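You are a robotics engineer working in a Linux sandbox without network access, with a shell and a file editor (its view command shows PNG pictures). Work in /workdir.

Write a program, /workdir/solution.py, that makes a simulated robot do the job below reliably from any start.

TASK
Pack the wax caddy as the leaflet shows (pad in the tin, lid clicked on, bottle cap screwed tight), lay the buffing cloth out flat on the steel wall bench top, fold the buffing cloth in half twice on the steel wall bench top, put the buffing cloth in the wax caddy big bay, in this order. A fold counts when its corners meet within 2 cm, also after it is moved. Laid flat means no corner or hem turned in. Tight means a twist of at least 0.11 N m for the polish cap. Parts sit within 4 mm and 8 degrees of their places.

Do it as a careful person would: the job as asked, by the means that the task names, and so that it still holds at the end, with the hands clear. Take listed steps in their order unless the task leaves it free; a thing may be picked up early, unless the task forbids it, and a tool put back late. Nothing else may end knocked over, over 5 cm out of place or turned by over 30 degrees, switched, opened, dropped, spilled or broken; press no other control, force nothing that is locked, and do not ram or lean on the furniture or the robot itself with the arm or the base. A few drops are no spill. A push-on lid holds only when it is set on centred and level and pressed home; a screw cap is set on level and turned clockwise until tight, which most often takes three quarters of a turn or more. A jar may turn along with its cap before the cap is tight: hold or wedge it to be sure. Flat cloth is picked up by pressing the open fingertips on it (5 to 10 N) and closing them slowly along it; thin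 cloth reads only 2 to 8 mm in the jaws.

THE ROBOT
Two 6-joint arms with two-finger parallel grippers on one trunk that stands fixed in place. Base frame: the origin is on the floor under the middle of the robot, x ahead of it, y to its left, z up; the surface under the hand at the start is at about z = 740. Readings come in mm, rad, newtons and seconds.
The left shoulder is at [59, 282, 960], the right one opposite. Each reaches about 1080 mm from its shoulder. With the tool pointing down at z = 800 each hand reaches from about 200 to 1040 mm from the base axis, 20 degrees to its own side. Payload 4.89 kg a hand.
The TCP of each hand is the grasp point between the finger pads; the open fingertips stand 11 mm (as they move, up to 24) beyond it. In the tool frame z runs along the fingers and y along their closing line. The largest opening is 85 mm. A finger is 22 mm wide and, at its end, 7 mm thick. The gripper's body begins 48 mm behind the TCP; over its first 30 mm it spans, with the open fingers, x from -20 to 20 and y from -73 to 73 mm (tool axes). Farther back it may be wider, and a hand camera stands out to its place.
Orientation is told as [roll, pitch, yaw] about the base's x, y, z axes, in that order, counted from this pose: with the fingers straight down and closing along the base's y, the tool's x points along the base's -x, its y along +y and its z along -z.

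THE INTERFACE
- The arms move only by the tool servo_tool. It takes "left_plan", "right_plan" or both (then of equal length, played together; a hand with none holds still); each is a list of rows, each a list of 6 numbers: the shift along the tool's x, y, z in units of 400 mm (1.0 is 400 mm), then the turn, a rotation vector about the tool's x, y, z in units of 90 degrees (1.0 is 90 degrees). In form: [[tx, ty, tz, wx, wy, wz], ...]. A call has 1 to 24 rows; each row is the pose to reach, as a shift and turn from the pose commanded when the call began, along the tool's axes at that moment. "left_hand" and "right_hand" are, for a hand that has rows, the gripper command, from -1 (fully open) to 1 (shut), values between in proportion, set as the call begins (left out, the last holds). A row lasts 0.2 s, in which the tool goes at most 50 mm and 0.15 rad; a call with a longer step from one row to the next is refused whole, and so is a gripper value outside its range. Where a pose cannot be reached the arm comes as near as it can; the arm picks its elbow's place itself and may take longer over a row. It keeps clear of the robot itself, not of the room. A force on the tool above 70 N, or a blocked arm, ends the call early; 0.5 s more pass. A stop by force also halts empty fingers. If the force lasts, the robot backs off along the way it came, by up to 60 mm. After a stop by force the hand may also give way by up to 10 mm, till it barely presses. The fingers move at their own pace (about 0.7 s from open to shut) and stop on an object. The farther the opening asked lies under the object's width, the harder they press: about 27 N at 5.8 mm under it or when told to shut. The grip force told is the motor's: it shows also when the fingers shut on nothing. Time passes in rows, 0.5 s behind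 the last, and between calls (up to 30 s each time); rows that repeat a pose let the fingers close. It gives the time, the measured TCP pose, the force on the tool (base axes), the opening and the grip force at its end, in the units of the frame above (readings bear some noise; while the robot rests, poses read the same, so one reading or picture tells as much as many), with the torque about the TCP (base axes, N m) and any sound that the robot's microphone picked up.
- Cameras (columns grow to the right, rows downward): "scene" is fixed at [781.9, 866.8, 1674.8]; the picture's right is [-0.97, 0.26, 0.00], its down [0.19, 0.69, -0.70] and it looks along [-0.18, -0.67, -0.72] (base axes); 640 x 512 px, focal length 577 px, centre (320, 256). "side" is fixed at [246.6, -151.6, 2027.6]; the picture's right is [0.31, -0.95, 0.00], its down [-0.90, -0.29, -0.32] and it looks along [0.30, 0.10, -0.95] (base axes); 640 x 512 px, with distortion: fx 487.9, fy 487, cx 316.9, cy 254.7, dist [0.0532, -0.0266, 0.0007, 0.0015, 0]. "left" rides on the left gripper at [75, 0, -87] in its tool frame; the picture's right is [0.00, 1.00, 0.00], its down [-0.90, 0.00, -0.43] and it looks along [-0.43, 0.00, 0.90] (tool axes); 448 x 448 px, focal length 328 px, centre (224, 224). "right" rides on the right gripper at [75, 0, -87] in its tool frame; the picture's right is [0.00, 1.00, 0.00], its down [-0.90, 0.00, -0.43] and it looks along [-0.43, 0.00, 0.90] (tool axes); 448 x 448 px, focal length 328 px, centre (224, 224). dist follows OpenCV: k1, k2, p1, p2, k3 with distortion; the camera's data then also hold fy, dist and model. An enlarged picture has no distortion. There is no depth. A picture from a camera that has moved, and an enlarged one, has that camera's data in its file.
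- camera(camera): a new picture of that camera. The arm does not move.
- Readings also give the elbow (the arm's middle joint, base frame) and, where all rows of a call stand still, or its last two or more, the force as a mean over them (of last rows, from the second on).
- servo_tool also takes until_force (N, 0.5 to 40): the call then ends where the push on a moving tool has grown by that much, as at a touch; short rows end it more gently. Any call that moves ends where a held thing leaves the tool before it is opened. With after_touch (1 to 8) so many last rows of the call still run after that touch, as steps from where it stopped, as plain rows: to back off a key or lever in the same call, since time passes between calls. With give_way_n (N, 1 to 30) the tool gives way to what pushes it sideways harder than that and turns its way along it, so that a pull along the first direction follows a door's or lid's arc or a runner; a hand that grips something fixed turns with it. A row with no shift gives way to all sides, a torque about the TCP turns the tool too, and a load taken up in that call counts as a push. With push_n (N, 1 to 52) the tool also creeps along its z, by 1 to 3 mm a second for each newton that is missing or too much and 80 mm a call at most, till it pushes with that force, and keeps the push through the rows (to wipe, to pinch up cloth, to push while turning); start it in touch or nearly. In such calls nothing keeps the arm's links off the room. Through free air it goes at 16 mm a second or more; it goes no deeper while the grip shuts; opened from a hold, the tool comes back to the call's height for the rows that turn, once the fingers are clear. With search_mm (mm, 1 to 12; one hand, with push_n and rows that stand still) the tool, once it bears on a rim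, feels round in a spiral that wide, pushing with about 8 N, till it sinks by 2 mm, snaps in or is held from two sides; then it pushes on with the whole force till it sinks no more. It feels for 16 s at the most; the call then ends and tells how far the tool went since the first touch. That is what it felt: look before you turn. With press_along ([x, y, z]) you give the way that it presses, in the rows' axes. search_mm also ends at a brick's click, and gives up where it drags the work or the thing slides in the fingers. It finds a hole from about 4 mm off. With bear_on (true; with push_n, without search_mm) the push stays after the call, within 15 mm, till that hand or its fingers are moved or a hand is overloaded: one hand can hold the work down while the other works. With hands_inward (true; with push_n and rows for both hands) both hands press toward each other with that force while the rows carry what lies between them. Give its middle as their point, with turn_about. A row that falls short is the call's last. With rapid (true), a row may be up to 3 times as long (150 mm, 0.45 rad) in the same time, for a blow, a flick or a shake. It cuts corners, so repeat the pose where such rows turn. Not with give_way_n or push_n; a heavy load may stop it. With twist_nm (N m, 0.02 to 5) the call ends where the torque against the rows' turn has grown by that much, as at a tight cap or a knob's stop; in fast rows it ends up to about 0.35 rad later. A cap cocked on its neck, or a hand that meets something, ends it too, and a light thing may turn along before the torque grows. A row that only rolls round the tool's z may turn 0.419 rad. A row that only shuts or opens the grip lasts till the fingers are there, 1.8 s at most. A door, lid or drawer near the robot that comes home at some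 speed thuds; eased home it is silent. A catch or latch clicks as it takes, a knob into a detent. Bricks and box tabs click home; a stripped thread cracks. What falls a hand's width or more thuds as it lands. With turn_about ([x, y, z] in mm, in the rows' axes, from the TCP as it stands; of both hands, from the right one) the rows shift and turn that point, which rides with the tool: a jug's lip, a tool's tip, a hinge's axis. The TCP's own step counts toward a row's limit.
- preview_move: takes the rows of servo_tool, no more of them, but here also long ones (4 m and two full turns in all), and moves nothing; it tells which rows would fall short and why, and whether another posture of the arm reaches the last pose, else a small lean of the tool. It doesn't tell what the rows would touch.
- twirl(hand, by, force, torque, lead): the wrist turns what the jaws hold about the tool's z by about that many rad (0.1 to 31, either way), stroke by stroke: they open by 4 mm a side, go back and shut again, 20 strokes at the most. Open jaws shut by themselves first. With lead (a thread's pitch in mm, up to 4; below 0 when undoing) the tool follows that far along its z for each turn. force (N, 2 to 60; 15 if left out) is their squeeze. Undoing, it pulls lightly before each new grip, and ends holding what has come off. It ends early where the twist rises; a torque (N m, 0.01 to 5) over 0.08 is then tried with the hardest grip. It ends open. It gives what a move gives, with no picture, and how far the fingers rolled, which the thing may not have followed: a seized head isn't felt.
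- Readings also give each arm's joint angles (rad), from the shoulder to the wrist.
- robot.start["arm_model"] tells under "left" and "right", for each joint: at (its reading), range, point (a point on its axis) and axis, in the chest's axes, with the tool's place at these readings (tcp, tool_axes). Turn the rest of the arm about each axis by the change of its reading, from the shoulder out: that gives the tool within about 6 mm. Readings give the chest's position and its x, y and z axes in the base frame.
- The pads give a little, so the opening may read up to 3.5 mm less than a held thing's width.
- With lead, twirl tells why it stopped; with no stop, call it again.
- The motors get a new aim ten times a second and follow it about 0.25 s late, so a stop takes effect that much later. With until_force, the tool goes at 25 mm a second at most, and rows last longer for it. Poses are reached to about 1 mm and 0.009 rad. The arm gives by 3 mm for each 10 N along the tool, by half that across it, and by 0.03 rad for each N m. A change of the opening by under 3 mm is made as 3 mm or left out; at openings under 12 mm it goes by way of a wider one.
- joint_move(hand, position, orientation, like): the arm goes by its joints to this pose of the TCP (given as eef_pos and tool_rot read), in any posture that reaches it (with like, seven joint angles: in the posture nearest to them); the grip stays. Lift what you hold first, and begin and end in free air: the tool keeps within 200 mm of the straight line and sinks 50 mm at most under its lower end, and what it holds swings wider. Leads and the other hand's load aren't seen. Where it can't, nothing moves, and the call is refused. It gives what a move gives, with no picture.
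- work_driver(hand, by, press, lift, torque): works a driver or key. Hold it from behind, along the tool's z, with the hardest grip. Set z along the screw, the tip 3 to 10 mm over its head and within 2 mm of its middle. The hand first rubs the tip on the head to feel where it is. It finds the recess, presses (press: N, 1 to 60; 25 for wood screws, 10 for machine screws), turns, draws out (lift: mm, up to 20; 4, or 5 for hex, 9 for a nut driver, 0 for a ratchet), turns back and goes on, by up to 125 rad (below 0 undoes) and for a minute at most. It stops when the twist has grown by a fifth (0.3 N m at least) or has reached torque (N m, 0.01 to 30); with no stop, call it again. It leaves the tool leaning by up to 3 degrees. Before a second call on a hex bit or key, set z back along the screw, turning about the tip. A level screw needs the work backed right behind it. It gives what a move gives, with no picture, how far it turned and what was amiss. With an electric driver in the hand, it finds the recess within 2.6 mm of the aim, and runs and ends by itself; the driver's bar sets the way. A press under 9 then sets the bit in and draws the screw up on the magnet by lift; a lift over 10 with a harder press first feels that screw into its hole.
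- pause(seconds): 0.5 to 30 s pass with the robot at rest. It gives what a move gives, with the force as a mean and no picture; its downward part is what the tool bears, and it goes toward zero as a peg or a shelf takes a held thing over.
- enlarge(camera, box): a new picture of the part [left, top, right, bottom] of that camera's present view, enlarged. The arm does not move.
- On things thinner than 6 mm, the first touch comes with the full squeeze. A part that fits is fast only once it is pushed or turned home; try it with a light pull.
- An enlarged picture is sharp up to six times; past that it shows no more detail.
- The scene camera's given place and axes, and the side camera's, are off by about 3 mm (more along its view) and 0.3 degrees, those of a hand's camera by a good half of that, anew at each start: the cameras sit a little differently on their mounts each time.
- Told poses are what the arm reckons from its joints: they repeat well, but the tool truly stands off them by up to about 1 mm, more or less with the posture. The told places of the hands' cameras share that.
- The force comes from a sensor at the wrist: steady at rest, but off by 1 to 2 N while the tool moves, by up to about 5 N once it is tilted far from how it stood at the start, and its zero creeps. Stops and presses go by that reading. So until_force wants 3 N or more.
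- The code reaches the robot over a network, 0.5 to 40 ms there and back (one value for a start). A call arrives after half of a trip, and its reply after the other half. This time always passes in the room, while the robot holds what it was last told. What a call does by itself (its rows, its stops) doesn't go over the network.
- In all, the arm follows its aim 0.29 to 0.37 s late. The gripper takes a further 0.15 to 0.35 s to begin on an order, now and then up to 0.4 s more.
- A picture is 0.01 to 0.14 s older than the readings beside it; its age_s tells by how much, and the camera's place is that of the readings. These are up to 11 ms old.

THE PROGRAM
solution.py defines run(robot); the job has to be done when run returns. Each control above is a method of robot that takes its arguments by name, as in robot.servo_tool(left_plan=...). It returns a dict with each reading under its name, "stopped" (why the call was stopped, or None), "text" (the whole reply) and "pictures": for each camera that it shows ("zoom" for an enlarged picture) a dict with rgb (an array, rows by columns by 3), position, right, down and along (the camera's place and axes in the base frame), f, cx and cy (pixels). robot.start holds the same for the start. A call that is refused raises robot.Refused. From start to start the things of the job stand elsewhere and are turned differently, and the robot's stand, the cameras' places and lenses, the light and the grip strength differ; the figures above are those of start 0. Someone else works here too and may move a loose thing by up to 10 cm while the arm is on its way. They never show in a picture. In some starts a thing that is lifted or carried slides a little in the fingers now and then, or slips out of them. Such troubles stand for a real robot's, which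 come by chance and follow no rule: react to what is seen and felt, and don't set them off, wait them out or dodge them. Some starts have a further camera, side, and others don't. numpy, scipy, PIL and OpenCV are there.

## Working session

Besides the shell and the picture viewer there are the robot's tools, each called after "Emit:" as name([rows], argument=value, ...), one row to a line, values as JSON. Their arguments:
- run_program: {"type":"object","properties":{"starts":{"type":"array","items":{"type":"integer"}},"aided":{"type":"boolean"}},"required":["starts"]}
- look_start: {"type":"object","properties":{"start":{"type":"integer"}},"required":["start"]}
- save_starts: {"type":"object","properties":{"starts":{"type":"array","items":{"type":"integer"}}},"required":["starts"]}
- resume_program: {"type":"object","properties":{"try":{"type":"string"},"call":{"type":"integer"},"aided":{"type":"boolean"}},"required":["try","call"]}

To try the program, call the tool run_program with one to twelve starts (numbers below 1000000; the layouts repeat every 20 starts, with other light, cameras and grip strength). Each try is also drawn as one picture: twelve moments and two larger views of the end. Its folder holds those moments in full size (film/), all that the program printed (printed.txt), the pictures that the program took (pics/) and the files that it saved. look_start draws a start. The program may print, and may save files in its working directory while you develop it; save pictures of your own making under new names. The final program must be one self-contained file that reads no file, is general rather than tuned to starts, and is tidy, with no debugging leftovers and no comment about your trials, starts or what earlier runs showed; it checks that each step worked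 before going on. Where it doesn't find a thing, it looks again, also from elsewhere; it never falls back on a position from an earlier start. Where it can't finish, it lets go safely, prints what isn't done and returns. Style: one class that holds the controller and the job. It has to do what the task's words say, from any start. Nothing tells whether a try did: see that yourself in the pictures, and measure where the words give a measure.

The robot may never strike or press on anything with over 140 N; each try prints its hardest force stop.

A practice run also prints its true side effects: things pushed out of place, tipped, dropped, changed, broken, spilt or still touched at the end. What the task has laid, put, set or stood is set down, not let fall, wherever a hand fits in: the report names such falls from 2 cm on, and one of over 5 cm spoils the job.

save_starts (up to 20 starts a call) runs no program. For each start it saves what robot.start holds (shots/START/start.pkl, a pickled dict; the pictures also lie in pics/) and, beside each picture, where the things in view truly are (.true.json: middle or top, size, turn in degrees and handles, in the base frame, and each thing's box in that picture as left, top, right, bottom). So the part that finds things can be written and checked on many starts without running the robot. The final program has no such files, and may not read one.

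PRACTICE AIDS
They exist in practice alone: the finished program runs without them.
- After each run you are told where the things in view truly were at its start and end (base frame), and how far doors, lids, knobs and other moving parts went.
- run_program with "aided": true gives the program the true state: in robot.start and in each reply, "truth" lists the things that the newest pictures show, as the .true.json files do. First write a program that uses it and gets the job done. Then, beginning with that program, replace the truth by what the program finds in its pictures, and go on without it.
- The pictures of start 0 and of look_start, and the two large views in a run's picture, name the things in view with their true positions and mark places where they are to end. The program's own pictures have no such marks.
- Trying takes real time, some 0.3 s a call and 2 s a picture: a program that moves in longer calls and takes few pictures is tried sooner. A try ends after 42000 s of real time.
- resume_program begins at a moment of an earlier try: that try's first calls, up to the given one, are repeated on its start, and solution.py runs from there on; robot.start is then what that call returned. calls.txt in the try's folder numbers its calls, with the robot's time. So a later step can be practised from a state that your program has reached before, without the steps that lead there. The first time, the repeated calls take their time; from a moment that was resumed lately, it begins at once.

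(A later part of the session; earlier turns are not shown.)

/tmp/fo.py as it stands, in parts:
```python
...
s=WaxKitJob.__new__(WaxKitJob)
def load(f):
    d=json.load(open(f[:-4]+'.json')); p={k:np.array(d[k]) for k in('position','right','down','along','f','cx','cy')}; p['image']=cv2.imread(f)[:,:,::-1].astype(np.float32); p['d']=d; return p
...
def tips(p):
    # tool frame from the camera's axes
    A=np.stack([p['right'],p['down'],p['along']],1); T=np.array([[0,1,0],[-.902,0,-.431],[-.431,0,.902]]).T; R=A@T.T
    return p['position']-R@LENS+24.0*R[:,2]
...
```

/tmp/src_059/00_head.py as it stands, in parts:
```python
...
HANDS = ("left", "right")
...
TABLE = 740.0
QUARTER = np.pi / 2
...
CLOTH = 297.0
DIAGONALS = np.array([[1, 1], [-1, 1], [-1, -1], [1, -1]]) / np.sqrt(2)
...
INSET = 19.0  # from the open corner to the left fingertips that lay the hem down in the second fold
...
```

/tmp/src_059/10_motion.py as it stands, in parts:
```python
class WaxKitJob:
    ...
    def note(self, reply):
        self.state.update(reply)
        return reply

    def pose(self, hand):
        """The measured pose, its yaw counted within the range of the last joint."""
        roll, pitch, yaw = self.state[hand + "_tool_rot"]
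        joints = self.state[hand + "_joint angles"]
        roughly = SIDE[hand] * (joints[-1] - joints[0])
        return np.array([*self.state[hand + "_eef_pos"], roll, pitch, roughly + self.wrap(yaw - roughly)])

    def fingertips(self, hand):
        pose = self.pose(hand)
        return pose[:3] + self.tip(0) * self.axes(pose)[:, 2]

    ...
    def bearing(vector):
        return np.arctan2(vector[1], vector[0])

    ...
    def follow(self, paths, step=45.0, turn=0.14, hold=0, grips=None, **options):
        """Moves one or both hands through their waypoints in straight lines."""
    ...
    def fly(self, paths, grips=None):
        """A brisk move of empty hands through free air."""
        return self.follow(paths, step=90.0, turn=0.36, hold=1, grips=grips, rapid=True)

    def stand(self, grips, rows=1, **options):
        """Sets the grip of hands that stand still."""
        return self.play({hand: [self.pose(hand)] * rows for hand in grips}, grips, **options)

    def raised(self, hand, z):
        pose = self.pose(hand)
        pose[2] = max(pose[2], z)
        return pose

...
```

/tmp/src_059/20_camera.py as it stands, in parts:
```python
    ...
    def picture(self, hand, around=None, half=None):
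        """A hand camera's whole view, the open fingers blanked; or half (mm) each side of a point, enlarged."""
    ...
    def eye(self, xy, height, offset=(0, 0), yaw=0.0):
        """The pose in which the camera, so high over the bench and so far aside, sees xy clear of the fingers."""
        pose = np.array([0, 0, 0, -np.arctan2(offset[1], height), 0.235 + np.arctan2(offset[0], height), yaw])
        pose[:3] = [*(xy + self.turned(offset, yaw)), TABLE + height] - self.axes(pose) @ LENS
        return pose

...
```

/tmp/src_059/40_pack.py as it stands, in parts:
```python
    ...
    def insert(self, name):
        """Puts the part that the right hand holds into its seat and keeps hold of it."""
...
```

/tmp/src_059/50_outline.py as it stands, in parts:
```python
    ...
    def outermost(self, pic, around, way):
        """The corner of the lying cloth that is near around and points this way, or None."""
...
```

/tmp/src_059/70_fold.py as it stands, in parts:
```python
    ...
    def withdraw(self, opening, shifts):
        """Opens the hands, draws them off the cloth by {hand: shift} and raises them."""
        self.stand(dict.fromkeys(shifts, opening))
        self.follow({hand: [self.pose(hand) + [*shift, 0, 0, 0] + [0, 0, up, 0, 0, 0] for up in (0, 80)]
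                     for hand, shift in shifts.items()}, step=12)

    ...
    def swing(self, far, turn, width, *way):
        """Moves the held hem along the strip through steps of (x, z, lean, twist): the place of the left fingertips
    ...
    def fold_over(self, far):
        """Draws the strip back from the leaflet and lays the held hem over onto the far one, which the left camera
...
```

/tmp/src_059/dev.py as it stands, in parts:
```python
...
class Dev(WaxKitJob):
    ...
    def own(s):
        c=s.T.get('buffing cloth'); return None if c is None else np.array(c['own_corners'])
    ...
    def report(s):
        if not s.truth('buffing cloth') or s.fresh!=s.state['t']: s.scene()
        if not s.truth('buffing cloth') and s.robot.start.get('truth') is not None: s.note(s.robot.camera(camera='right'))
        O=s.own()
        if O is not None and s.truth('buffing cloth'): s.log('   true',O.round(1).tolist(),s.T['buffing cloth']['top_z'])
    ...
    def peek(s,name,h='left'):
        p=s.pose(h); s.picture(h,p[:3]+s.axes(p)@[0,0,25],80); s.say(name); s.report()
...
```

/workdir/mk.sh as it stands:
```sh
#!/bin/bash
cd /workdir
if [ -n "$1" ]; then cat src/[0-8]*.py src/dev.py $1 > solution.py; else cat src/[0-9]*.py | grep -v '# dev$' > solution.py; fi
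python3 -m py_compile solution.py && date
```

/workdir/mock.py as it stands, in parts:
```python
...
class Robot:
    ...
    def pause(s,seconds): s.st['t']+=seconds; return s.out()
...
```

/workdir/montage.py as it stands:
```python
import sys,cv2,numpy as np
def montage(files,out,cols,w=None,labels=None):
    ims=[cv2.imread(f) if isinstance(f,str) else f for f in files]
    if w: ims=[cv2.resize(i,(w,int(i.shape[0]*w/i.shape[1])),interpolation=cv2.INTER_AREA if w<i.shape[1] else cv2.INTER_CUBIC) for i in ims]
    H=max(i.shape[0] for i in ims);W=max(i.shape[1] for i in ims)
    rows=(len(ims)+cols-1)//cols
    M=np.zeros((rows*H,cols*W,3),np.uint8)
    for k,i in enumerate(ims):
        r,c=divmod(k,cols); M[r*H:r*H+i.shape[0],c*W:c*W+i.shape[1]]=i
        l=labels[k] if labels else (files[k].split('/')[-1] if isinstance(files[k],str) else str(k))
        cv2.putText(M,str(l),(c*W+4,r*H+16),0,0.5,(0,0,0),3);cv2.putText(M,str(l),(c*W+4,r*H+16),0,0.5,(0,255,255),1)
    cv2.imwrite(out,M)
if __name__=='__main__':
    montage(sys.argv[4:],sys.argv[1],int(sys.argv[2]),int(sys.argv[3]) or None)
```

View /workdir/m1.png

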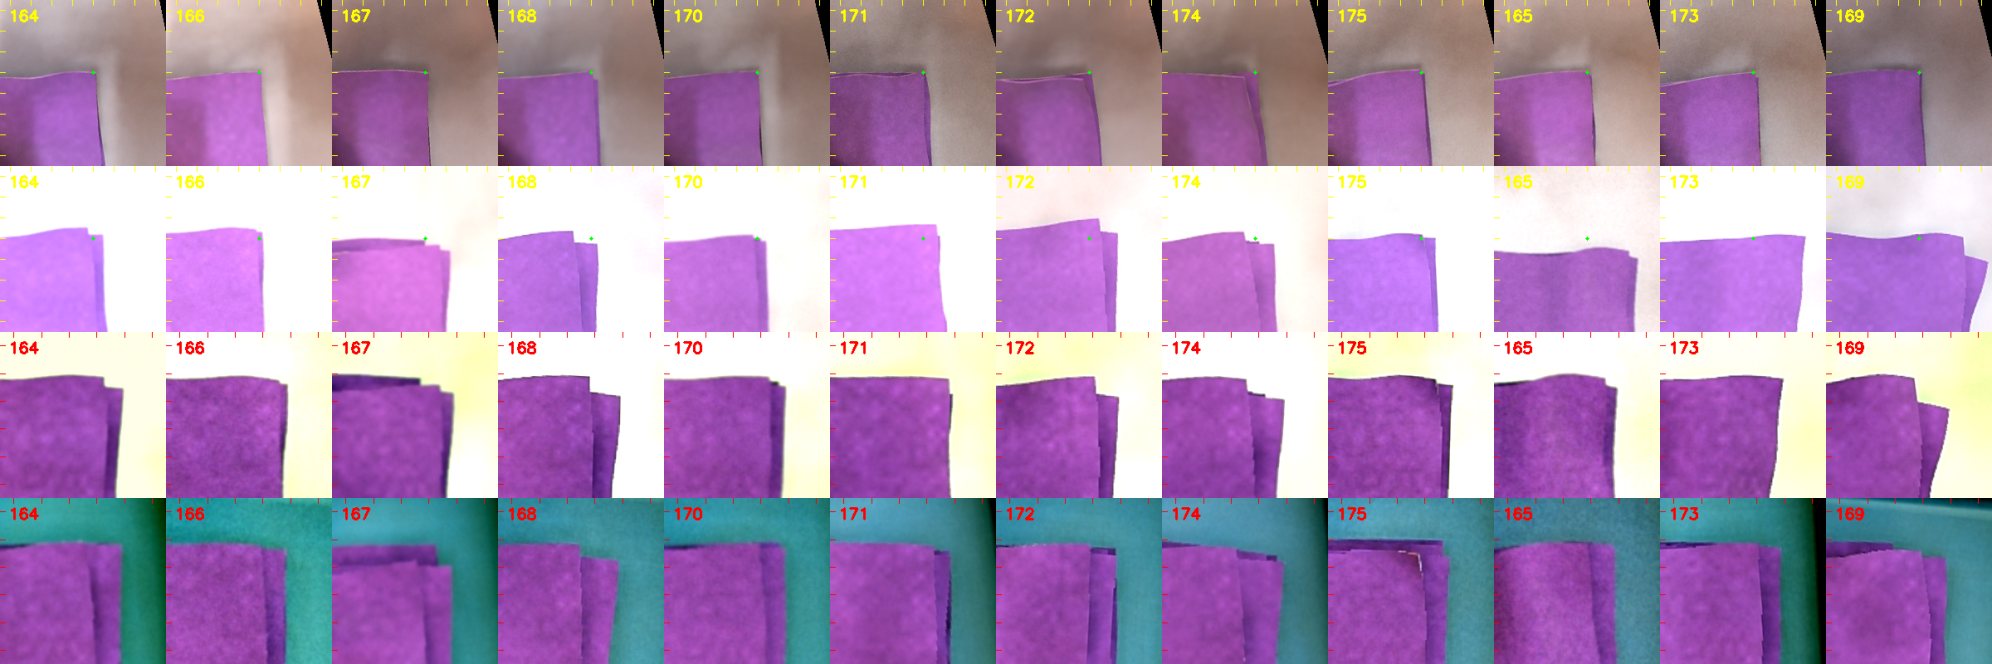

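View /workdir/m2.png

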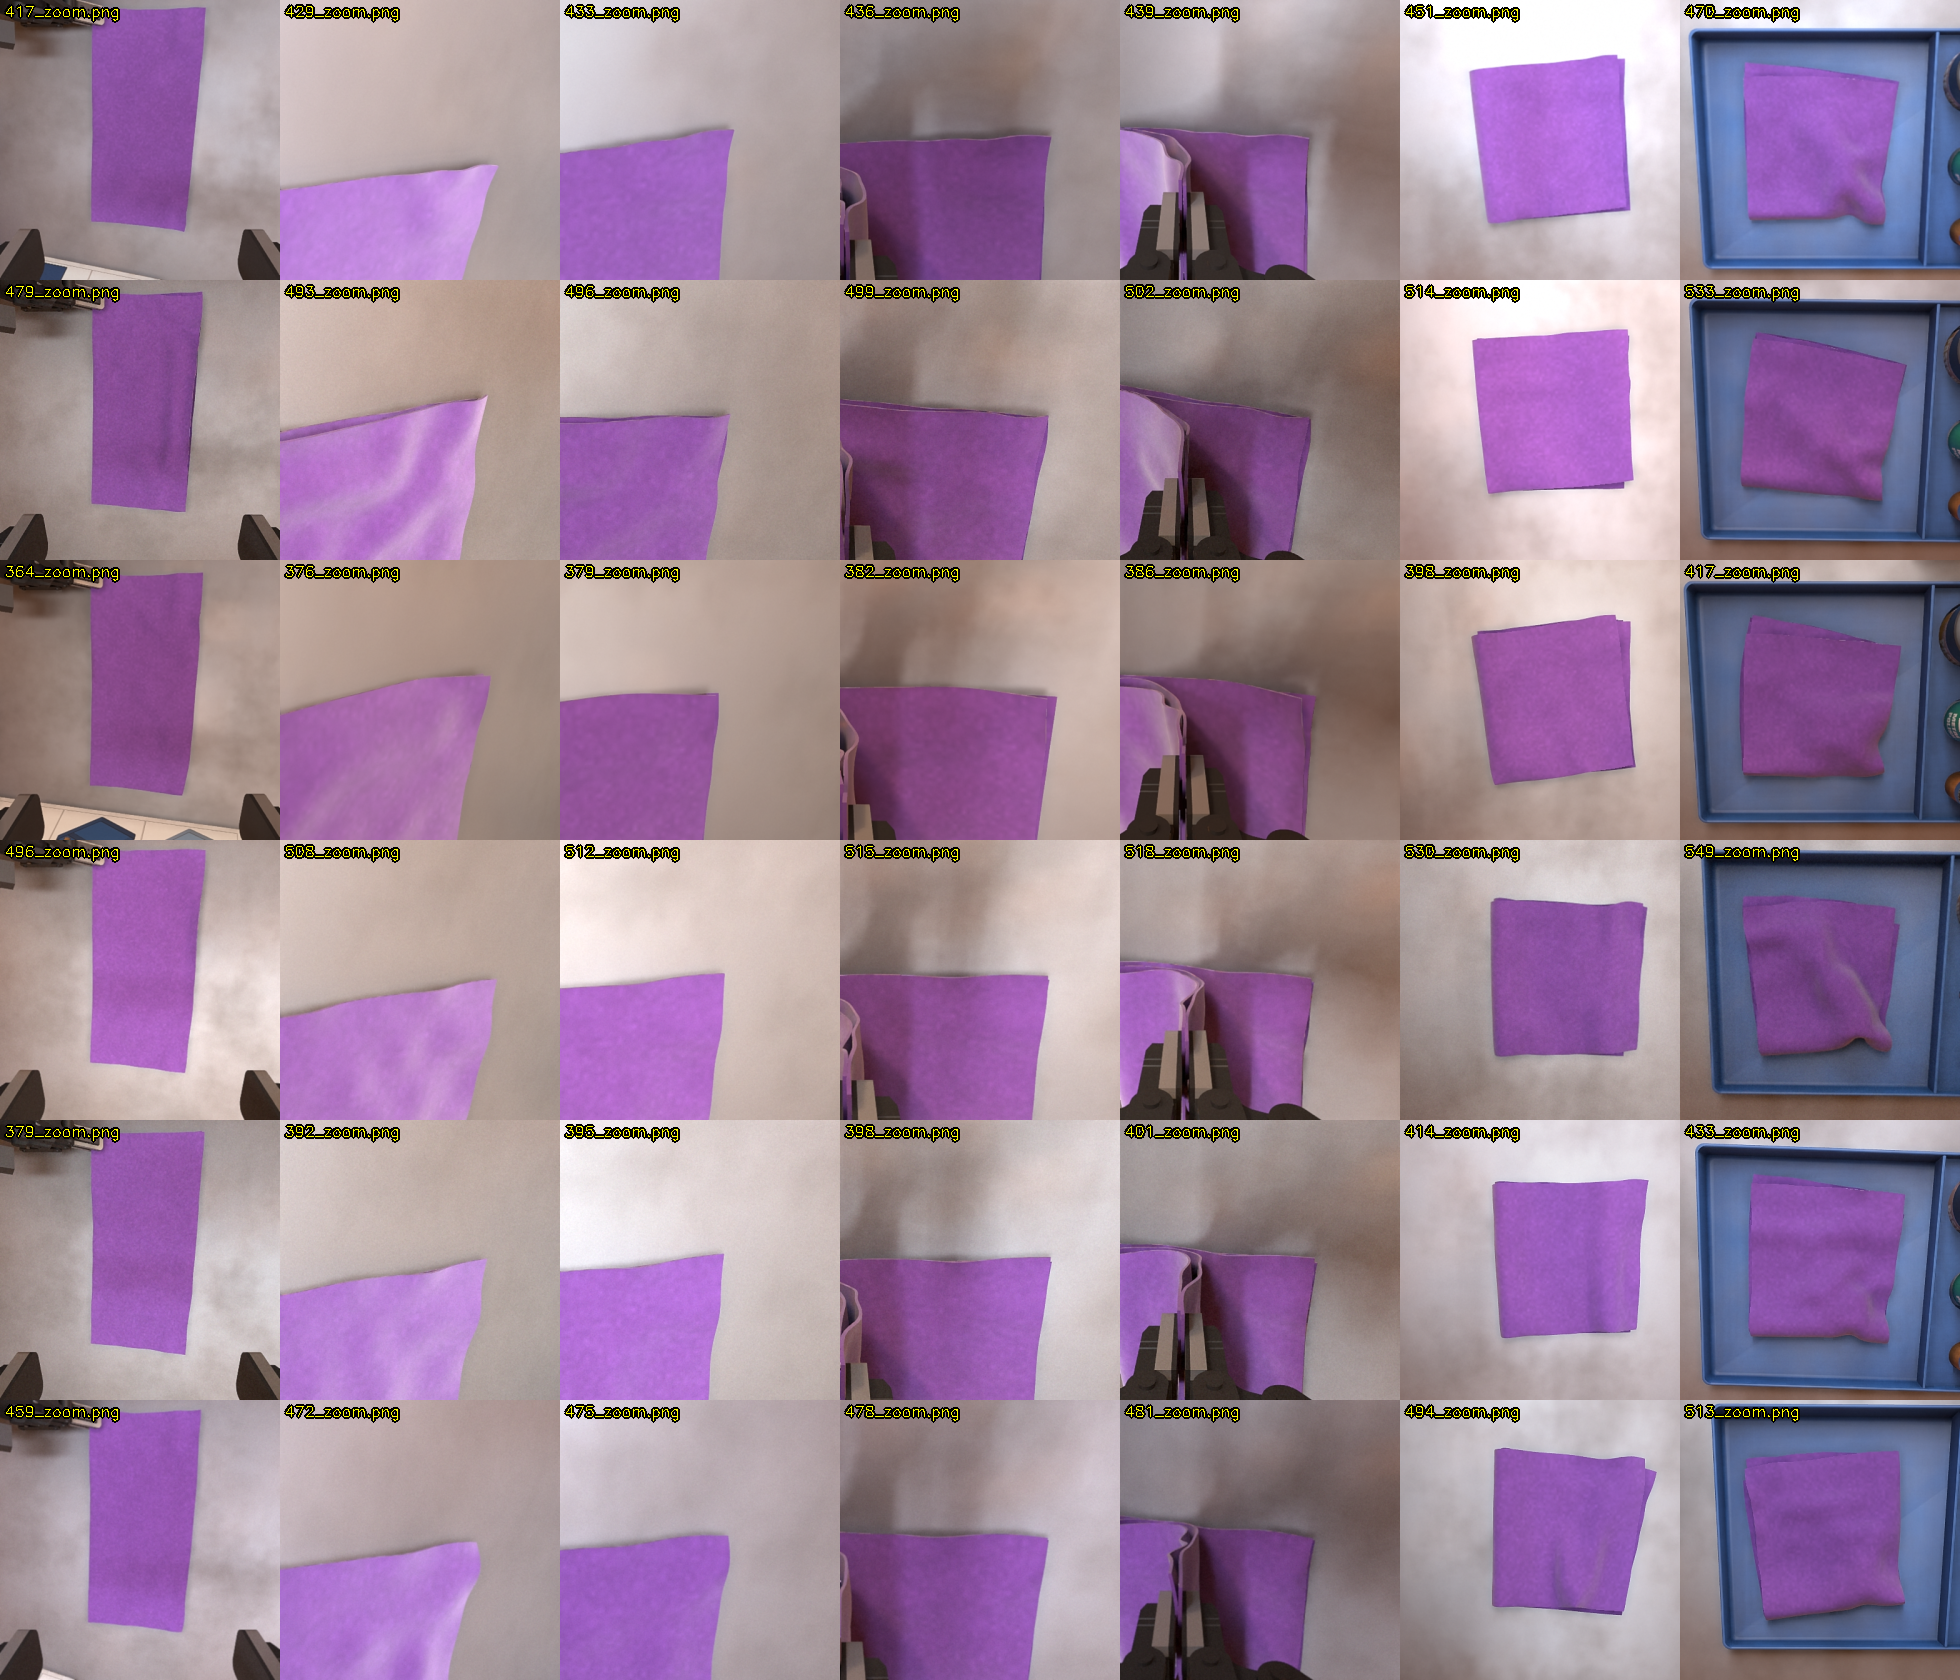

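```bash
cd /workdir; for st in 164 166 167 168 170 171 172 174 175 165 173 169; do python3 - $st <<'E'
import sys
L=[l.split() for l in open(f'/workdir/runs/059_start{sys.argv[1]}/calls.txt')]
E=[i for i,l in enumerate(L) if l[3]=='enlarge']; i=E[-6]
print(sys.argv[1],'last look call',L[i][0],[(l[3][:5],round(float(l[1])-float(p[1]),1)) for p,l in zip(L[i:i+6],L[i+1:i+7])])
E
done; cat src/dev.py; ls exps | tail -20; cat exps/spoil.py | head -40
```

```text
164 last look call 393 [('servo', 1.5), ('servo', 1.3), ('servo', 2.6), ('servo', 3.3), ('servo', 2.5), ('servo', 1.9)]
166 last look call 392 [('servo', 1.4), ('servo', 1.4), ('servo', 2.7), ('servo', 3.0), ('servo', 2.5), ('servo', 1.8)]
167 last look call 423 [('servo', 1.4), ('servo', 1.0), ('servo', 2.6), ('servo', 3.9), ('servo', 2.4), ('servo', 1.8)]
168 last look call 431 [('servo', 1.4), ('servo', 1.2), ('servo', 2.6), ('servo', 2.7), ('servo', 2.5), ('servo', 1.8)]
170 last look call 374 [('servo', 1.5), ('servo', 1.7), ('servo', 2.8), ('servo', 3.1), ('servo', 2.5), ('servo', 1.9)]
171 last look call 453 [('servo', 1.5), ('servo', 1.3), ('servo', 2.6), ('servo', 3.1), ('servo', 2.4), ('servo', 1.9)]
172 last look call 378 [('servo', 1.5), ('servo', 1.1), ('servo', 2.7), ('servo', 4.0), ('servo', 2.5), ('servo', 1.9)]
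174 last look call 343 [('servo', 1.4), ('servo', 1.2), ('servo', 2.6), ('servo', 3.0), ('servo', 2.4), ('servo', 1.7)]
175 last look call 328 [('servo', 1.5), ('servo', 2.1), ('servo', 2.7), ('servo', 3.1), ('servo', 2.4), ('servo', 1.9)]
165 last look call 470 [('servo', 1.4), ('servo', 1.3), ('servo', 2.6), ('servo', 3.2), ('servo', 2.5), ('servo', 1.9)]
173 last look call 358 [('servo', 1.5), ('servo', 1.4), ('servo', 2.7), ('servo', 3.2), ('servo', 2.4), ('servo', 1.9)]
169 last look call 433 [('servo', 1.4), ('servo', 1.2), ('servo', 2.6), ('servo', 2.9), ('servo', 2.6), ('servo', 1.8)]


import time, json
TRUE={'tin':'paste wax tin','pad':'applicator pad','lid':'wax tin lid','bottle':'polish bottle','cap':'polish cap','brush':'detail brush'}
class Dev(WaxKitJob):
    def __init__(s, robot):
        super().__init__(robot); s.T0=time.time(); s.f=open('log.txt','a'); s.T={}; s.n=0; s.tag='x'; s.note(robot.start)
        if 'left_eef_pos' not in s.state: s.note(robot.pause(seconds=.5))
    def note(s,r):
        for t in r.get('truth') or []: s.T[t['name']]=t
        r=super().note(r)
        if r.get('pictures'): s.fresh=s.state['t']
        if r.get('stopped') and not any(w in r['stopped'] for w in ('changed by as muc','left the tool')) or 'short' in (r.get('text') or ''):
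            import inspect; s.log('  !STOP',[f.function for f in inspect.stack()[1:7] if f.function not in('play','follow','move')],(r.get('stopped') or '')[:160],[l[:160] for l in r['text'].split('\n') if 'short' in l or 'hardest' in l])
        return r
    def log(s,*a):
        np.set_printoptions(precision=1,suppress=True,linewidth=250)
        print('[%4.0f %5.1f]'%(time.time()-s.T0,s.state['t']),*a,file=s.f,flush=True)
    def truth(s,name):
        for t in s.state.get('truth') or []:
            if t['name']==TRUE.get(name,name): return t
    def say(s,tag,hands=HANDS):
        st=s.state
        s.log(tag,*[f"| {h[0]} {st[h+'_eef_pos']} F{st[h+'_contact_force']} o{st[h+'_opening']} g{st[h+'_grip_force']}" for h in hands],(st['stopped'] or '')[:70],[l for l in st['text'].split('\n') if 'heard' in l] or '')
    def picture(s,hand,around=None,half=None):
        import inspect
        pic=super().picture(hand,around,half); s.n+=1
        fr=inspect.stack()[1]; 
        for fr in inspect.stack()[1:]:
            if not fr.function.startswith('<'): break
        name='p%03d_%s_%s'%(s.n,fr.function,str(fr.frame.f_locals.get('name','')).replace(' ',''))
        d={k:(v.tolist() if isinstance(v,np.ndarray) else v) for k,v in pic.items() if k not in('rgb','image')}
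        d.update(truth=s.state.get('truth'),cloth=s.truth('buffing cloth'),known=s.T,hand=hand,pose=s.pose(hand).tolist(),opening=s.opening(hand),t=s.state['t'],around=None if around is None else [float(v) for v in around])
        cv2.imwrite(name+'.png',pic['rgb'][:,:,::-1]); json.dump(d,open(name+'.json','w')); return pic
    def true_at(s,name):
        t=s.truth(name.replace('filled ','')); return t and (t['centre'],t['tilt'])
    def in_hand(s,hand,name): return ''
    def own(s):
        c=s.T.get('buffing cloth'); return None if c is None else np.array(c['own_corners'])
    def viewed(s,corners):
        if time.time()-s.T0>s.LIMIT: raise Unfinished('dev time limit')
        if not s.truth('buffing cloth'): s.scene()
        c=s.T.get('buffing cloth')
        if c is None: s.log('VIEW %.3f'%s.share(),sorted(round(float(k.doubt),1) for k in corners)[:5]); return
        O=s.own(); f=lambda k:(lambda d:'%.1f%s'%(k.doubt,'T%d'%d.argmin() if d.min()<9 else ''))(np.linalg.norm(O[:,:2]-k.xy,axis=1))
        s.log('VIEW p%d %.3f'%(s.n-4,s.share()),c['lies_open'],c['top_z'],' '.join(f(k) for k in sorted(corners,key=lambda k:k.doubt)[:5]),O.astype(int).tolist())
    def gauged(s,middles,sizes):
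        if not s.truth('buffing cloth'): s.scene()
        O=s.own()
        if O is None: s.log('GAUGE',np.mean(sizes,0)); return
        s.log('GAUGE p%d'%(s.n-1),'size',np.mean(sizes,0),'spread %.0f'%np.linalg.norm(O-O[:,None],axis=2).max(),O.astype(int).tolist(),'mid',np.mean(middles,0).round(1).tolist(),'diff',np.mean(middles[0]-middles[1],0))
    SWING=False; LIMIT=4000; fresh=-1
    def report(s):
        if not s.truth('buffing cloth') or s.fresh!=s.state['t']: s.scene()
        if not s.truth('buffing cloth') and s.robot.start.get('truth') is not None: s.note(s.robot.camera(camera='right'))
        O=s.own()
        if O is not None and s.truth('buffing cloth'): s.log('   true',O.round(1).tolist(),s.T['buffing cloth']['top_z'])
    def short(s,poses):
        for h,p in poses.items():
            e=np.linalg.norm((s.pose(h)-p)[:3]); a=np.abs((s.pose(h)-p)[3:]).max()
            if e>3 or a>.05: s.log('  SHORT',h,round(e),round(a,2),p.round(1),s.state['stopped'])
    def peek(s,name,h='left'):
        p=s.pose(h); s.picture(h,p[:3]+s.axes(p)@[0,0,25],80); s.say(name); s.report()
    BRISK=True; PEEK=False; GRAB=(23,56,0); BENCH=False; ARC=((-137,141,-0.1,QUARTER),(-70,111,.3,2.0),(-36,62,.5,2.35),(-16,15,.6,2.7))
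    STRIP=((6,-40,50,.6,70,55),(6,-12,12,.6,70,55),(6,24,12,.6,70,55),(36,24,9,.2,44,50),(52,25,8,0,12,32),(66,26,8,0,5,20),(92,26,8,0,5,14),(92,26,8,0,0,14),(135,26,8,0,6,14))
    def bench_trial(s,start,ahead,depth,opening,twist):
        yaw=s.pose('right')[5]; s.move('right',s.leaning(start+35*ahead,795,yaw),s.leaning(start+50*ahead,795,yaw),s.leaning(start+70*ahead,760,yaw),s.leaning(start+70*ahead,746,yaw),step=25)
        s.say('in bay (bench)',['right']); s.report(); s.unpinch(['right'],opening); return start+(70+depth)*ahead
    def bias(s,b): s.ARC=((-141+b,137+b,-0.1,QUARTER),(-76+1.5*b,108+.85*b,.3,2.0),(-43+1.8*b,60+.55*b,.5,2.35),(-24+2*b,15,.6,2.7))
    def scene(s):
        if s.robot.start.get('truth') is not None: s.note(s.robot.camera(camera='scene'))
    def sweep(s):
        s.survey([]); b=s.caddy['bay']; n={'left':0,'right':0}
        for i in range(10):
            s.scene(); todo=[s.T[TRUE[k]] for k in ['bottle','brush','tin','lid','pad','cap'] if TRUE[k] in s.T]
            todo=[t for t in todo if b[1]+100<t['centre'][1]<b[1]+790 and t['centre'][2]>735]
            if not todo: break
            t=todo[0]; p=t['centre']; d=t['size'][0]; z=max(747,740+t['size'][2]-25)+s.tip(d); h='left' if p[1]>20 else 'right'
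            if t.get('tilt',0)>30: z=747+s.tip(d)
            if s.pose(OTHER[h])[2]<1000: s.park(OTHER[h])
            s.travel(h,s.at(p,880,0),min(85,d+26)); s.move(h,s.at(p,z,0)); s.stand({h:0}); j=n[h]; n[h]+=1
            q=b+([-310+70*(j%3),885-70*(j//3)] if h=='left' else [-320+70*(j%3),-190+70*(j//3)])
            s.fly({h:[s.at(p,890,0),s.at(q,890,0),s.at(q,z+40,0)]}); s.move(h,s.at(q,z+8,0),step=20); s.stand({h:min(85,d+20)}); s.fly({h:[s.at(q,900,0)]})
        s.loose={}; s.log('swept',[(k,s.T[TRUE[k]]['centre']) for k in TRUE if TRUE[k] in s.T],b)
f.py
f1.py
flap.py
fold2_carry.py
fold2_regrip.py
full.py
head.py
head2.py
heel.py
hook.py
near.py
pack_aided.py
pv.py
spoil.py
square.py
tamp.py
trace.py
v2.py
z2.py
zlay.py
def spoil(s,k):
    h=np.zeros(len(s.cloth)); cost,spots,side=s.best_hem(s.corners(h),h,30,[]); w=s.take_hem(spots,20)
    if w is None: return
    low=HANDS[k%2]; s.log('SPOIL',side,low,'knot' if k%3==0 else '')
    def go(steps,**o): s.follow({hd:[s.leaning(s.work+(side*x,SIDE[hd]*(w/2-3*(t>0))),TABLE+z+(t if hd!=low else 0),0) for x,z,t in steps] for hd in HANDS},**o)
    go([(70,315,45)],step=30,hold=2); go([(95,262,45),(120,222,45),(40,195,45),(-80,110,30),(-162,70,0),(-200,26,0)],step=25)
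    s.abreast([(s.work+(side*-192,0),TABLE+1,0,(0,0))],w-16,step=10); s.stand(dict.fromkeys(HANDS,40),rows=3,push_n=5)
    s.follow({hd:[s.pose(hd)+[0,SIDE[hd]*28,0,0,0,0]] for hd in HANDS},step=6,push_n=5); s.lift_off(HANDS)
    s.spot_cloth('left',s.work,310)
    if k%3==0:
        way=np.array([side,SIDE[low]]); xy=s.cloth[(s.cloth@way).argmax()]-way*(13,30); s.park(OTHER[low])
        if s.pinch({low:(xy,0.0)},[15]): s.move(low,s.pose(low)-[0,0,12,0,0,0]); s.unpinch([low])
    s.haul(side)
def run(robot):
    import traceback,os,re
    k=int((re.findall(r'start(\d+)',os.getcwd()) or [0])[-1]); s=Dev(robot); s.SWING=k not in(106,108,113,114); s.PEEK=True; s.LIMIT=4100; s.log('VAR',s.SWING)
    try:
        s.sweep(); s.work=np.array([min(760, s.leaflet[:, 0].min() - 45) - 195, max(s.caddy["bay"][1] + 380, 10)])
        s.flatten(); s.log('FLAT 1')
        if time.time()-s.T0<3000:
            spoil(s,k); s.lays=0; s.SWING=True; s.cloth=s.cloth+0; s.flatten(); s.log('FLAT 2')
        s.log('DONE')
    except Exception as e: s.log('FAILED',repr(e),traceback.format_exc()[-600:])
```

```bash
cd /workdir; python3 - <<'E'
import sys; sys.path.insert(0,'/tmp')
from fo import *
for st in range(164,176):
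    Z=sorted(glob.glob(f'runs/059_start{st}/pics/*zoom.png'))[-10:]
    L=[l.split() for l in open(f'runs/059_start{st}/calls.txt')]; E=[i for i,l in enumerate(L) if l[3]=='enlarge']; i=E[-9]
    print(st,'far x %.1f'%(tips(load(Z[1]))[0]+222),'resume at',L[i-3][0],[(l[0],l[1],l[3][:5]) for l in L[i-4:i+1]])
E
cat > exps/rel.py <<'E'
FARX={}
def release(s,mode):
    def look(tag):
        if s.PEEK: s.peek(tag)
    if mode=='old':
        s.stand(dict.fromkeys(HANDS,15)); look('open')
        P={h:s.pose(h) for h in HANDS}; sh={'left':np.array([26,0,10,0,0,0]),'right':np.array([0,-22,16,0,0,0])}
        for f in (1/3,2/3,1):
            s.follow({h:[P[h]+f*sh[h]] for h in HANDS},step=12); look('w%.1f'%f)
        s.follow({h:[s.pose(h)+[0,0,80,0,0,0]] for h in HANDS},step=12); look('up')
def run(robot):
    import traceback,os,re
    k=int((re.findall(r'start(\d+)',os.getcwd()) or [0])[-1]); s=Dev(robot); s.PEEK=True
    try:
        s.leaflet=np.array([[1100.,-200],[1100,200]]); s.withdraw=lambda *a: release(s,'old')
        mid=s.fold_over(np.array([FARX[k]+40,0])); s.leaflet=None
        s.fly({'left':[s.raised('left',930),s.eye(mid,400,(0,90))]},{'left':85}); s.picture('left',[*mid,TABLE],140); s.report()
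    except Exception as e: s.log('FAILED',repr(e),traceback.format_exc()[-600:])
    print(open('log.txt').read())
E
```

```text
164 far x 606.4 resume at 381 [('380', '583.6', 'servo'), ('381', '584.9', 'servo'), ('382', '587.4', 'servo'), ('383', '588.4', 'pause'), ('384', '588.4', 'enlar')]
165 far x 636.5 resume at 458 [('457', '715.3', 'servo'), ('458', '716.8', 'servo'), ('459', '719.2', 'servo'), ('460', '720.2', 'pause'), ('461', '720.2', 'enlar')]
166 far x 618.6 resume at 380 [('379', '587.1', 'servo'), ('380', '588.3', 'servo'), ('381', '590.7', 'servo'), ('382', '591.7', 'pause'), ('383', '591.7', 'enlar')]
167 far x 640.3 resume at 411 [('410', '615.1', 'servo'), ('411', '616.6', 'servo'), ('412', '619.0', 'servo'), ('413', '620.0', 'pause'), ('414', '620.0', 'enlar')]
168 far x 564.2 resume at 419 [('418', '602.1', 'servo'), ('419', '603.5', 'servo'), ('420', '606.0', 'servo'), ('421', '607.0', 'pause'), ('422', '607.0', 'enlar')]
169 far x 603.0 resume at 421 [('420', '618.1', 'servo'), ('421', '619.3', 'servo'), ('422', '621.8', 'servo'), ('423', '622.8', 'pause'), ('424', '622.8', 'enlar')]
170 far x 596.8 resume at 362 [('361', '601.6', 'servo'), ('362', '603.1', 'servo'), ('363', '605.6', 'servo'), ('364', '606.7', 'pause'), ('365', '606.7', 'enlar')]
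171 far x 624.5 resume at 441 [('440', '695.3', 'servo'), ('441', '696.8', 'servo'), ('442', '699.3', 'servo'), ('443', '700.3', 'pause'), ('444', '700.3', 'enlar')]
172 far x 635.4 resume at 366 [('365', '570.7', 'servo'), ('366', '572.0', 'servo'), ('367', '574.4', 'servo'), ('368', '575.4', 'pause'), ('369', '575.5', 'enlar')]
173 far x 640.4 resume at 346 [('345', '585.0', 'servo'), ('346', '586.5', 'servo'), ('347', '589.0', 'servo'), ('348', '590.0', 'pause'), ('349', '590.0', 'enlar')]
174 far x 536.9 resume at 331 [('330', '509.3', 'servo'), ('331', '510.5', 'servo'), ('332', '513.0', 'servo'), ('333', '514.0', 'pause'), ('334', '514.0', 'enlar')]
175 far x 641.9 resume at 316 [('315', '502.8', 'servo'), ('316', '504.2', 'servo'), ('317', '506.7', 'servo'), ('318', '507.7', 'pause'), ('319', '507.7', 'enlar')]
```

```bash
cd /workdir; sed -i 's/^FARX={}/FARX={164:606.4,165:636.5,166:618.6,167:640.3,168:564.2,169:603,170:596.8,171:624.5,172:635.4,173:640.4,174:536.9,175:641.9}/' exps/rel.py; ./mk.sh exps/rel.py
```

```text
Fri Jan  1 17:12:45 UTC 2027
```

Emit:
resume_program(try="059_start173", call=346, aided=true)

```text
start 173: the program ran to its end; ended at 610 s after 26 calls; force stops 0; side effects: none; picture: runs/060_start173/film.png
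truly, at the start (base frame, mm): paste wax tin middle [456.0, -11.0, 759.0], turned -91.0 degrees; polish bottle middle [615.0, 4.0, 784.0], turned -109.0 degrees; detail brush middle [616.0, 484.0, 778.0], turned 80.0 degrees; applicator pad middle [602.0, 265.0, 748.0], turned -20.0 degrees; wax tin lid middle [512.0, 79.0, 752.0], turned 156.0 degrees; polish cap middle [733.0, 83.0, 748.0], turned 71.0 degrees; buffing cloth middle [810.0, 313.0, 755.0], its own corners [[852.0, 398.0, 741.0], [908.0, 325.0, 759.0], [739.0, 238.0, 741.0], [780.0, 383.0, 742.0]], 30% lying open; steel wall bench top top [680.0, -45.0, 740.0], turned -90.0 degrees; wax caddy big bay top [691.0, -380.0, 744.0], turned -90.0 degrees; wax caddy middle [730.0, -380.0, 755.0], turned -90.0 degrees
truly, at the end (base frame, mm): paste wax tin middle [841.0, -306.0, 763.0], turned 62.0 degrees; polish bottle middle [840.0, -383.0, 788.0], turned -124.0 degrees; detail brush middle [838.0, -450.0, 782.0], turned 80.0 degrees; applicator pad middle [840.0, -305.0, 786.0], turned 135.0 degrees; wax tin lid middle [841.0, -306.0, 786.0], turned -68.0 degrees; polish cap middle [840.0, -383.0, 831.0], turned 111.0 degrees; buffing cloth middle [585.0, 51.0, 745.0], its own corners [[646.0, 121.0, 741.0], [659.0, 121.0, 752.0], [661.0, 121.0, 746.0], [645.0, 124.0, 743.0]], 25% lying open; steel wall bench top top [680.0, -45.0, 740.0], turned -90.0 degrees; leaflet middle [934.0, -34.0, 873.0], turned -92.0 degrees; wax caddy middle [730.0, -371.0, 755.0], turned -92.0 degrees
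[  17 590.0] FAR expected [640.4 123.5] seen [641.1 124.2] tips [418.7 104.4 823.5]
[  17 590.0]    true [[644.0, 122.0, 741.0], [410.0, 126.0, 839.0], [409.0, 125.0, 843.0], [642.0, 125.0, 743.0]] 845.0
[  34 594.0] FAR expected [639.1 122.2] seen [636.3 125. ] tips [501.2 103.9 881.7]
[  34 594.0]    true [[639.0, 123.0, 741.0], [499.0, 125.0, 900.0], [499.0, 124.0, 903.0], [638.0, 126.0, 743.0]] 907.0
[  48 597.1] FAR expected [634.3 123. ] seen [636.4 125.1] tips [563.8 104.2 850.5]
[  48 597.1]    true [[639.0, 123.0, 741.0], [569.0, 125.0, 869.0], [571.0, 124.0, 870.0], [638.0, 126.0, 743.0]] 876.0
[  62 599.8] FAR expected [634.3 123.1] seen [635.7 125.2] tips [598.9 104.  802.1]
[  62 599.8]    true [[639.0, 123.0, 741.0], [607.0, 125.0, 819.0], [609.0, 125.0, 820.0], [638.0, 126.0, 743.0]] 822.0
[  70 601.3] laid | l [631.5, 104.5, 775.1] F[1.1, -3.2, 1.2] o2.3 g34.8 | r [625.4, -24.1, 774.7] F[1.3, 3.8, 2.0] o2.3 g34.9  
[  70 601.3]    true [[646.0, 121.0, 741.0], [628.0, 126.0, 772.0], [630.0, 125.0, 772.0], [643.0, 124.0, 745.0]] 772.0
[  76 602.9] open | l [631.5, 105.2, 774.1] F[0.9, 0.2, 1.1] o14.4 g0.0 | r [625.8, -25.3, 773.9] F[1.1, 0.3, 1.7] o15.6 g0.0  
[  76 602.9]    true [[645.0, 121.0, 741.0], [635.0, 122.0, 773.0], [638.0, 123.0, 771.0], [644.0, 124.0, 744.0]] 773.0
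[  80 603.8] w0.3 | l [639.7, 105.5, 777.3] F[0.9, 0.4, 0.3] o14.8 g0.0 | r [626.1, -32.7, 778.8] F[1.4, 1.1, 0.2] o15.6 g0.1  
[  80 603.8]    true [[646.0, 121.0, 741.0], [644.0, 119.0, 777.0], [646.0, 120.0, 775.0], [645.0, 124.0, 743.0]] 777.0
[  83 604.7] w0.7 | l [649.3, 105.3, 780.8] F[0.8, 0.3, 0.7] o14.8 g0.1 | r [624.9, -39.9, 784.8] F[1.5, 0.6, 0.2] o15.2 g0.0  
[  83 604.7]    true [[646.0, 121.0, 741.0], [649.0, 120.0, 775.0], [652.0, 120.0, 773.0], [645.0, 124.0, 743.0]] 775.0
[  87 605.6] w1.0 | l [657.0, 104.7, 783.9] F[0.8, 0.0, 0.5] o14.4 g0.0 | r [626.2, -46.8, 790.2] F[1.5, 0.7, 0.7] o15.6 g0.2  
[  87 605.6]    true [[646.0, 121.0, 741.0], [652.0, 119.0, 772.0], [654.0, 119.0, 770.0], [645.0, 124.0, 743.0]] 772.0
[  90 607.7] up | l [657.8, 104.8, 864.4] F[1.3, 0.5, 0.6] o14.8 g0.1 | r [626.8, -46.7, 869.8] F[1.3, 0.3, 0.8] o15.2 g0.0  
[  90 607.7]    true [[646.0, 121.0, 741.0], [659.0, 121.0, 752.0], [661.0, 121.0, 746.0], [645.0, 124.0, 743.0]] 759.0
[  92 609.8]    true [[646.0, 121.0, 741.0], [659.0, 121.0, 752.0], [661.0, 121.0, 746.0], [645.0, 124.0, 743.0]] 759.0
```

```bash
cd /workdir; ls runs/060_start173; python3 montage.py m1.png 4 448 $(ls runs/060_start173/p0*.png | tail -8)
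```

```text
calls.txt
film
film.png
log.txt
p001_fold_over_.json
p001_fold_over_.png
p002_fold_over_.json
p002_fold_over_.png
p003_fold_over_.json
p003_fold_over_.png
p004_fold_over_.json
p004_fold_over_.png
p005_peek_laid.json
p005_peek_laid.png
p006_peek_open.json
p006_peek_open.png
p007_peek_w0.3.json
p007_peek_w0.3.png
p008_peek_w0.7.json
p008_peek_w0.7.png
p009_peek_w1.0.json
p009_peek_w1.0.png
p010_peek_up.json
p010_peek_up.png
p011_run_.json
p011_run_.png
pics
printed.txt
solution.py
```

View /workdir/m1.png

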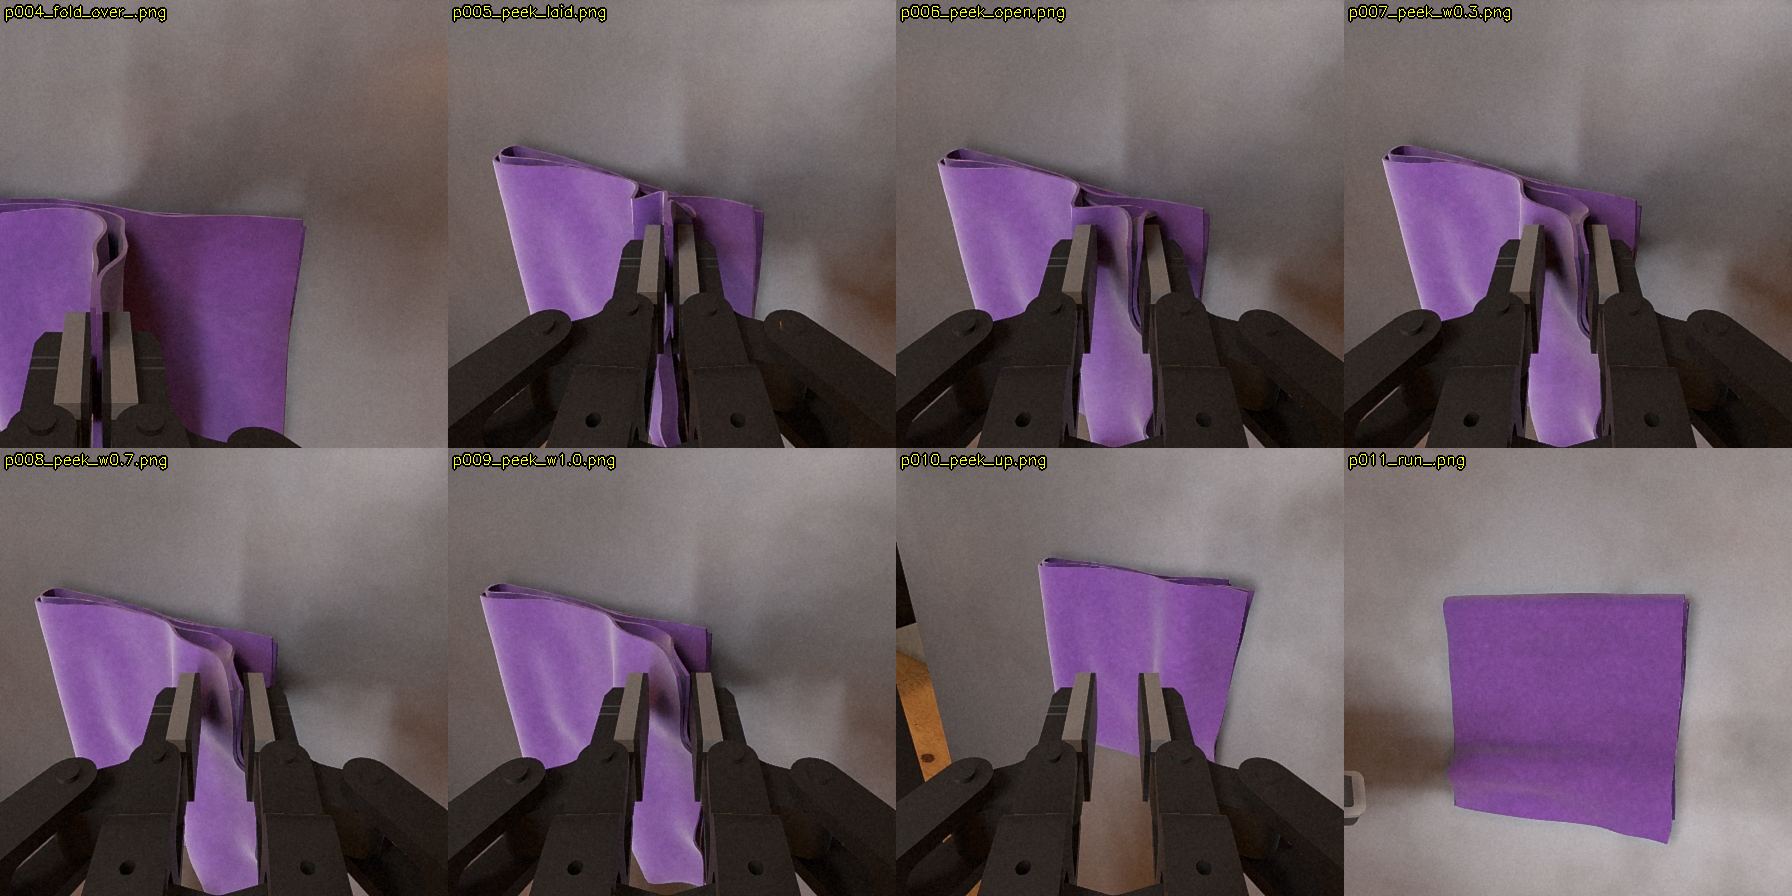

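```bash
cd /workdir; python3 -c "
import json; d=json.load(open('runs/060_start173/p005_peek_laid.json')); print(d['cloth'])"
cat > exps/rel0.py <<'E'
FARX={164:606.4,165:636.5,166:618.6,167:640.3,168:564.2,169:603,170:596.8,171:624.5,172:635.4,173:640.4,174:536.9,175:641.9}
def brief(s,tag,far):
    c=s.T.get('buffing cloth'); O=s.own(); t=s.fingertips('left')
    print(tag,'tips',(t-[*far,TABLE]).round(),'mid',(np.array(c['centre'])-[*far,TABLE]).round(1),'size',c['size'],(O-[*far,TABLE]).round().astype(int).tolist())
def run(robot):
    import traceback,os,re
    k=int((re.findall(r'start(\d+)',os.getcwd()) or [0])[-1]); s=Dev(robot)
    try:
        y=s.fingertips('left')[1]; width=y-s.fingertips('right')[1]; far=np.array([FARX[k],y+INSET]); near=far-(CLOTH-10,0); F0=far.copy()
        s.swing(far,0.0,width,(-258,50,-0.4,0.6),(-222,83,-0.5,0.87))
        for step in ARC:
            s.note(robot.pause(seconds=.5)); seen=s.outermost(s.picture('left',[*far,TABLE],70),far,DIAGONALS[0])
            if PICS: s.picture('left')
            brief(s,'look',F0)
            if seen is not None: far=np.array([min(far[0],seen[0]-2),seen[1]-2])
            s.swing(far,s.bearing(far-near),width,*(step if isinstance(step,list) else [step]))
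        s.picture('left'); brief(s,'laid',F0)
        s.withdraw(15,{"left":(26,0,10),"right":(0,-22,16)}); mid=far-CLOTH/4
        s.fly({'left':[s.raised('left',930),s.eye(mid,400,yaw=-QUARTER)]},{'left':85}); s.picture('left',[*mid,TABLE],140); brief(s,'end',F0)
    except Exception as e: print('FAILED',repr(e),traceback.format_exc()[-600:])
    print([l for l in open('log.txt') if 'SHORT' in l or 'STOP' in l])
E
cat > rel.sh <<'E'
#!/bin/bash
cd /workdir; (echo "ARC=$1; PICS=${2:-0}"; cat exps/rel0.py) > exps/rel.py; ./mk.sh exps/rel.py
E
chmod +x rel.sh; ./rel.sh "((-137,141,-.1,QUARTER),(-70,111,.3,2.0),(-36,62,.5,2.35),(-16,15,.6,2.7))" 1
```

```text
{'name': 'buffing cloth', 'centre': [582.0, 51.0, 747.0], 'corners': [[651.0, -24.0, 742.0], [643.0, 124.0, 745.0], [515.0, 121.0, 743.0], [518.0, -28.0, 741.0]], 'top_z': 772.0, 'own_corners': [[646.0, 121.0, 741.0], [628.0, 126.0, 772.0], [630.0, 125.0, 772.0], [643.0, 124.0, 745.0]], 'lies_open': 0.24}
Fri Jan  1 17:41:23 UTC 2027
```

Emit:
resume_program(try="059_start173", call=346, aided=true)

```text
start 173: the program ran to its end; ended at 590 s after 4 calls; force stops 0; side effects: wx cloth is still touched; picture: runs/061_start173/film.png
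truly, at the start (base frame, mm): paste wax tin middle [456.0, -11.0, 759.0], turned -91.0 degrees; polish bottle middle [615.0, 4.0, 784.0], turned -109.0 degrees; detail brush middle [616.0, 484.0, 778.0], turned 80.0 degrees; applicator pad middle [602.0, 265.0, 748.0], turned -20.0 degrees; wax tin lid middle [512.0, 79.0, 752.0], turned 156.0 degrees; polish cap middle [733.0, 83.0, 748.0], turned 71.0 degrees; buffing cloth middle [810.0, 313.0, 755.0], its own corners [[852.0, 398.0, 741.0], [908.0, 325.0, 759.0], [739.0, 238.0, 741.0], [780.0, 383.0, 742.0]], 30% lying open; steel wall bench top top [680.0, -45.0, 740.0], turned -90.0 degrees; wax caddy big bay top [691.0, -380.0, 744.0], turned -90.0 degrees; wax caddy middle [730.0, -380.0, 755.0], turned -90.0 degrees
truly, at the end (base frame, mm): paste wax tin middle [841.0, -306.0, 763.0], turned 62.0 degrees; polish bottle middle [840.0, -383.0, 788.0], turned -124.0 degrees; detail brush middle [838.0, -450.0, 782.0], turned 80.0 degrees; wax tin lid middle [841.0, -306.0, 786.0], turned -68.0 degrees; polish cap middle [840.0, -383.0, 831.0], turned 111.0 degrees; buffing cloth middle [509.0, 52.0, 764.0], its own corners [[643.0, 122.0, 741.0], [409.0, 126.0, 839.0], [409.0, 125.0, 842.0], [642.0, 125.0, 743.0]], 42% lying open; steel wall bench top top [680.0, -45.0, 740.0], turned -90.0 degrees; wax caddy big bay top [691.0, -370.0, 744.0], turned -92.0 degrees
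FAILED KeyError('size') Traceback (most recent call last):
  File "solution.py", line 1555, in run
    brief(s,'look',F0)
    ~~~~~^^^^^^^^^^^^^
  File "solution.py", line 1545, in brief
    print(tag,'tips',(t-[*far,TABLE]).round(),'mid',(np.array(c['centre'])-[*far,TABLE]).round(1),'size',c['size'],(O-[*far,TABLE]).round().astype(int).tolist())
                                                                                                         ~^^^^^^^^
KeyError: 'size'

[]
```

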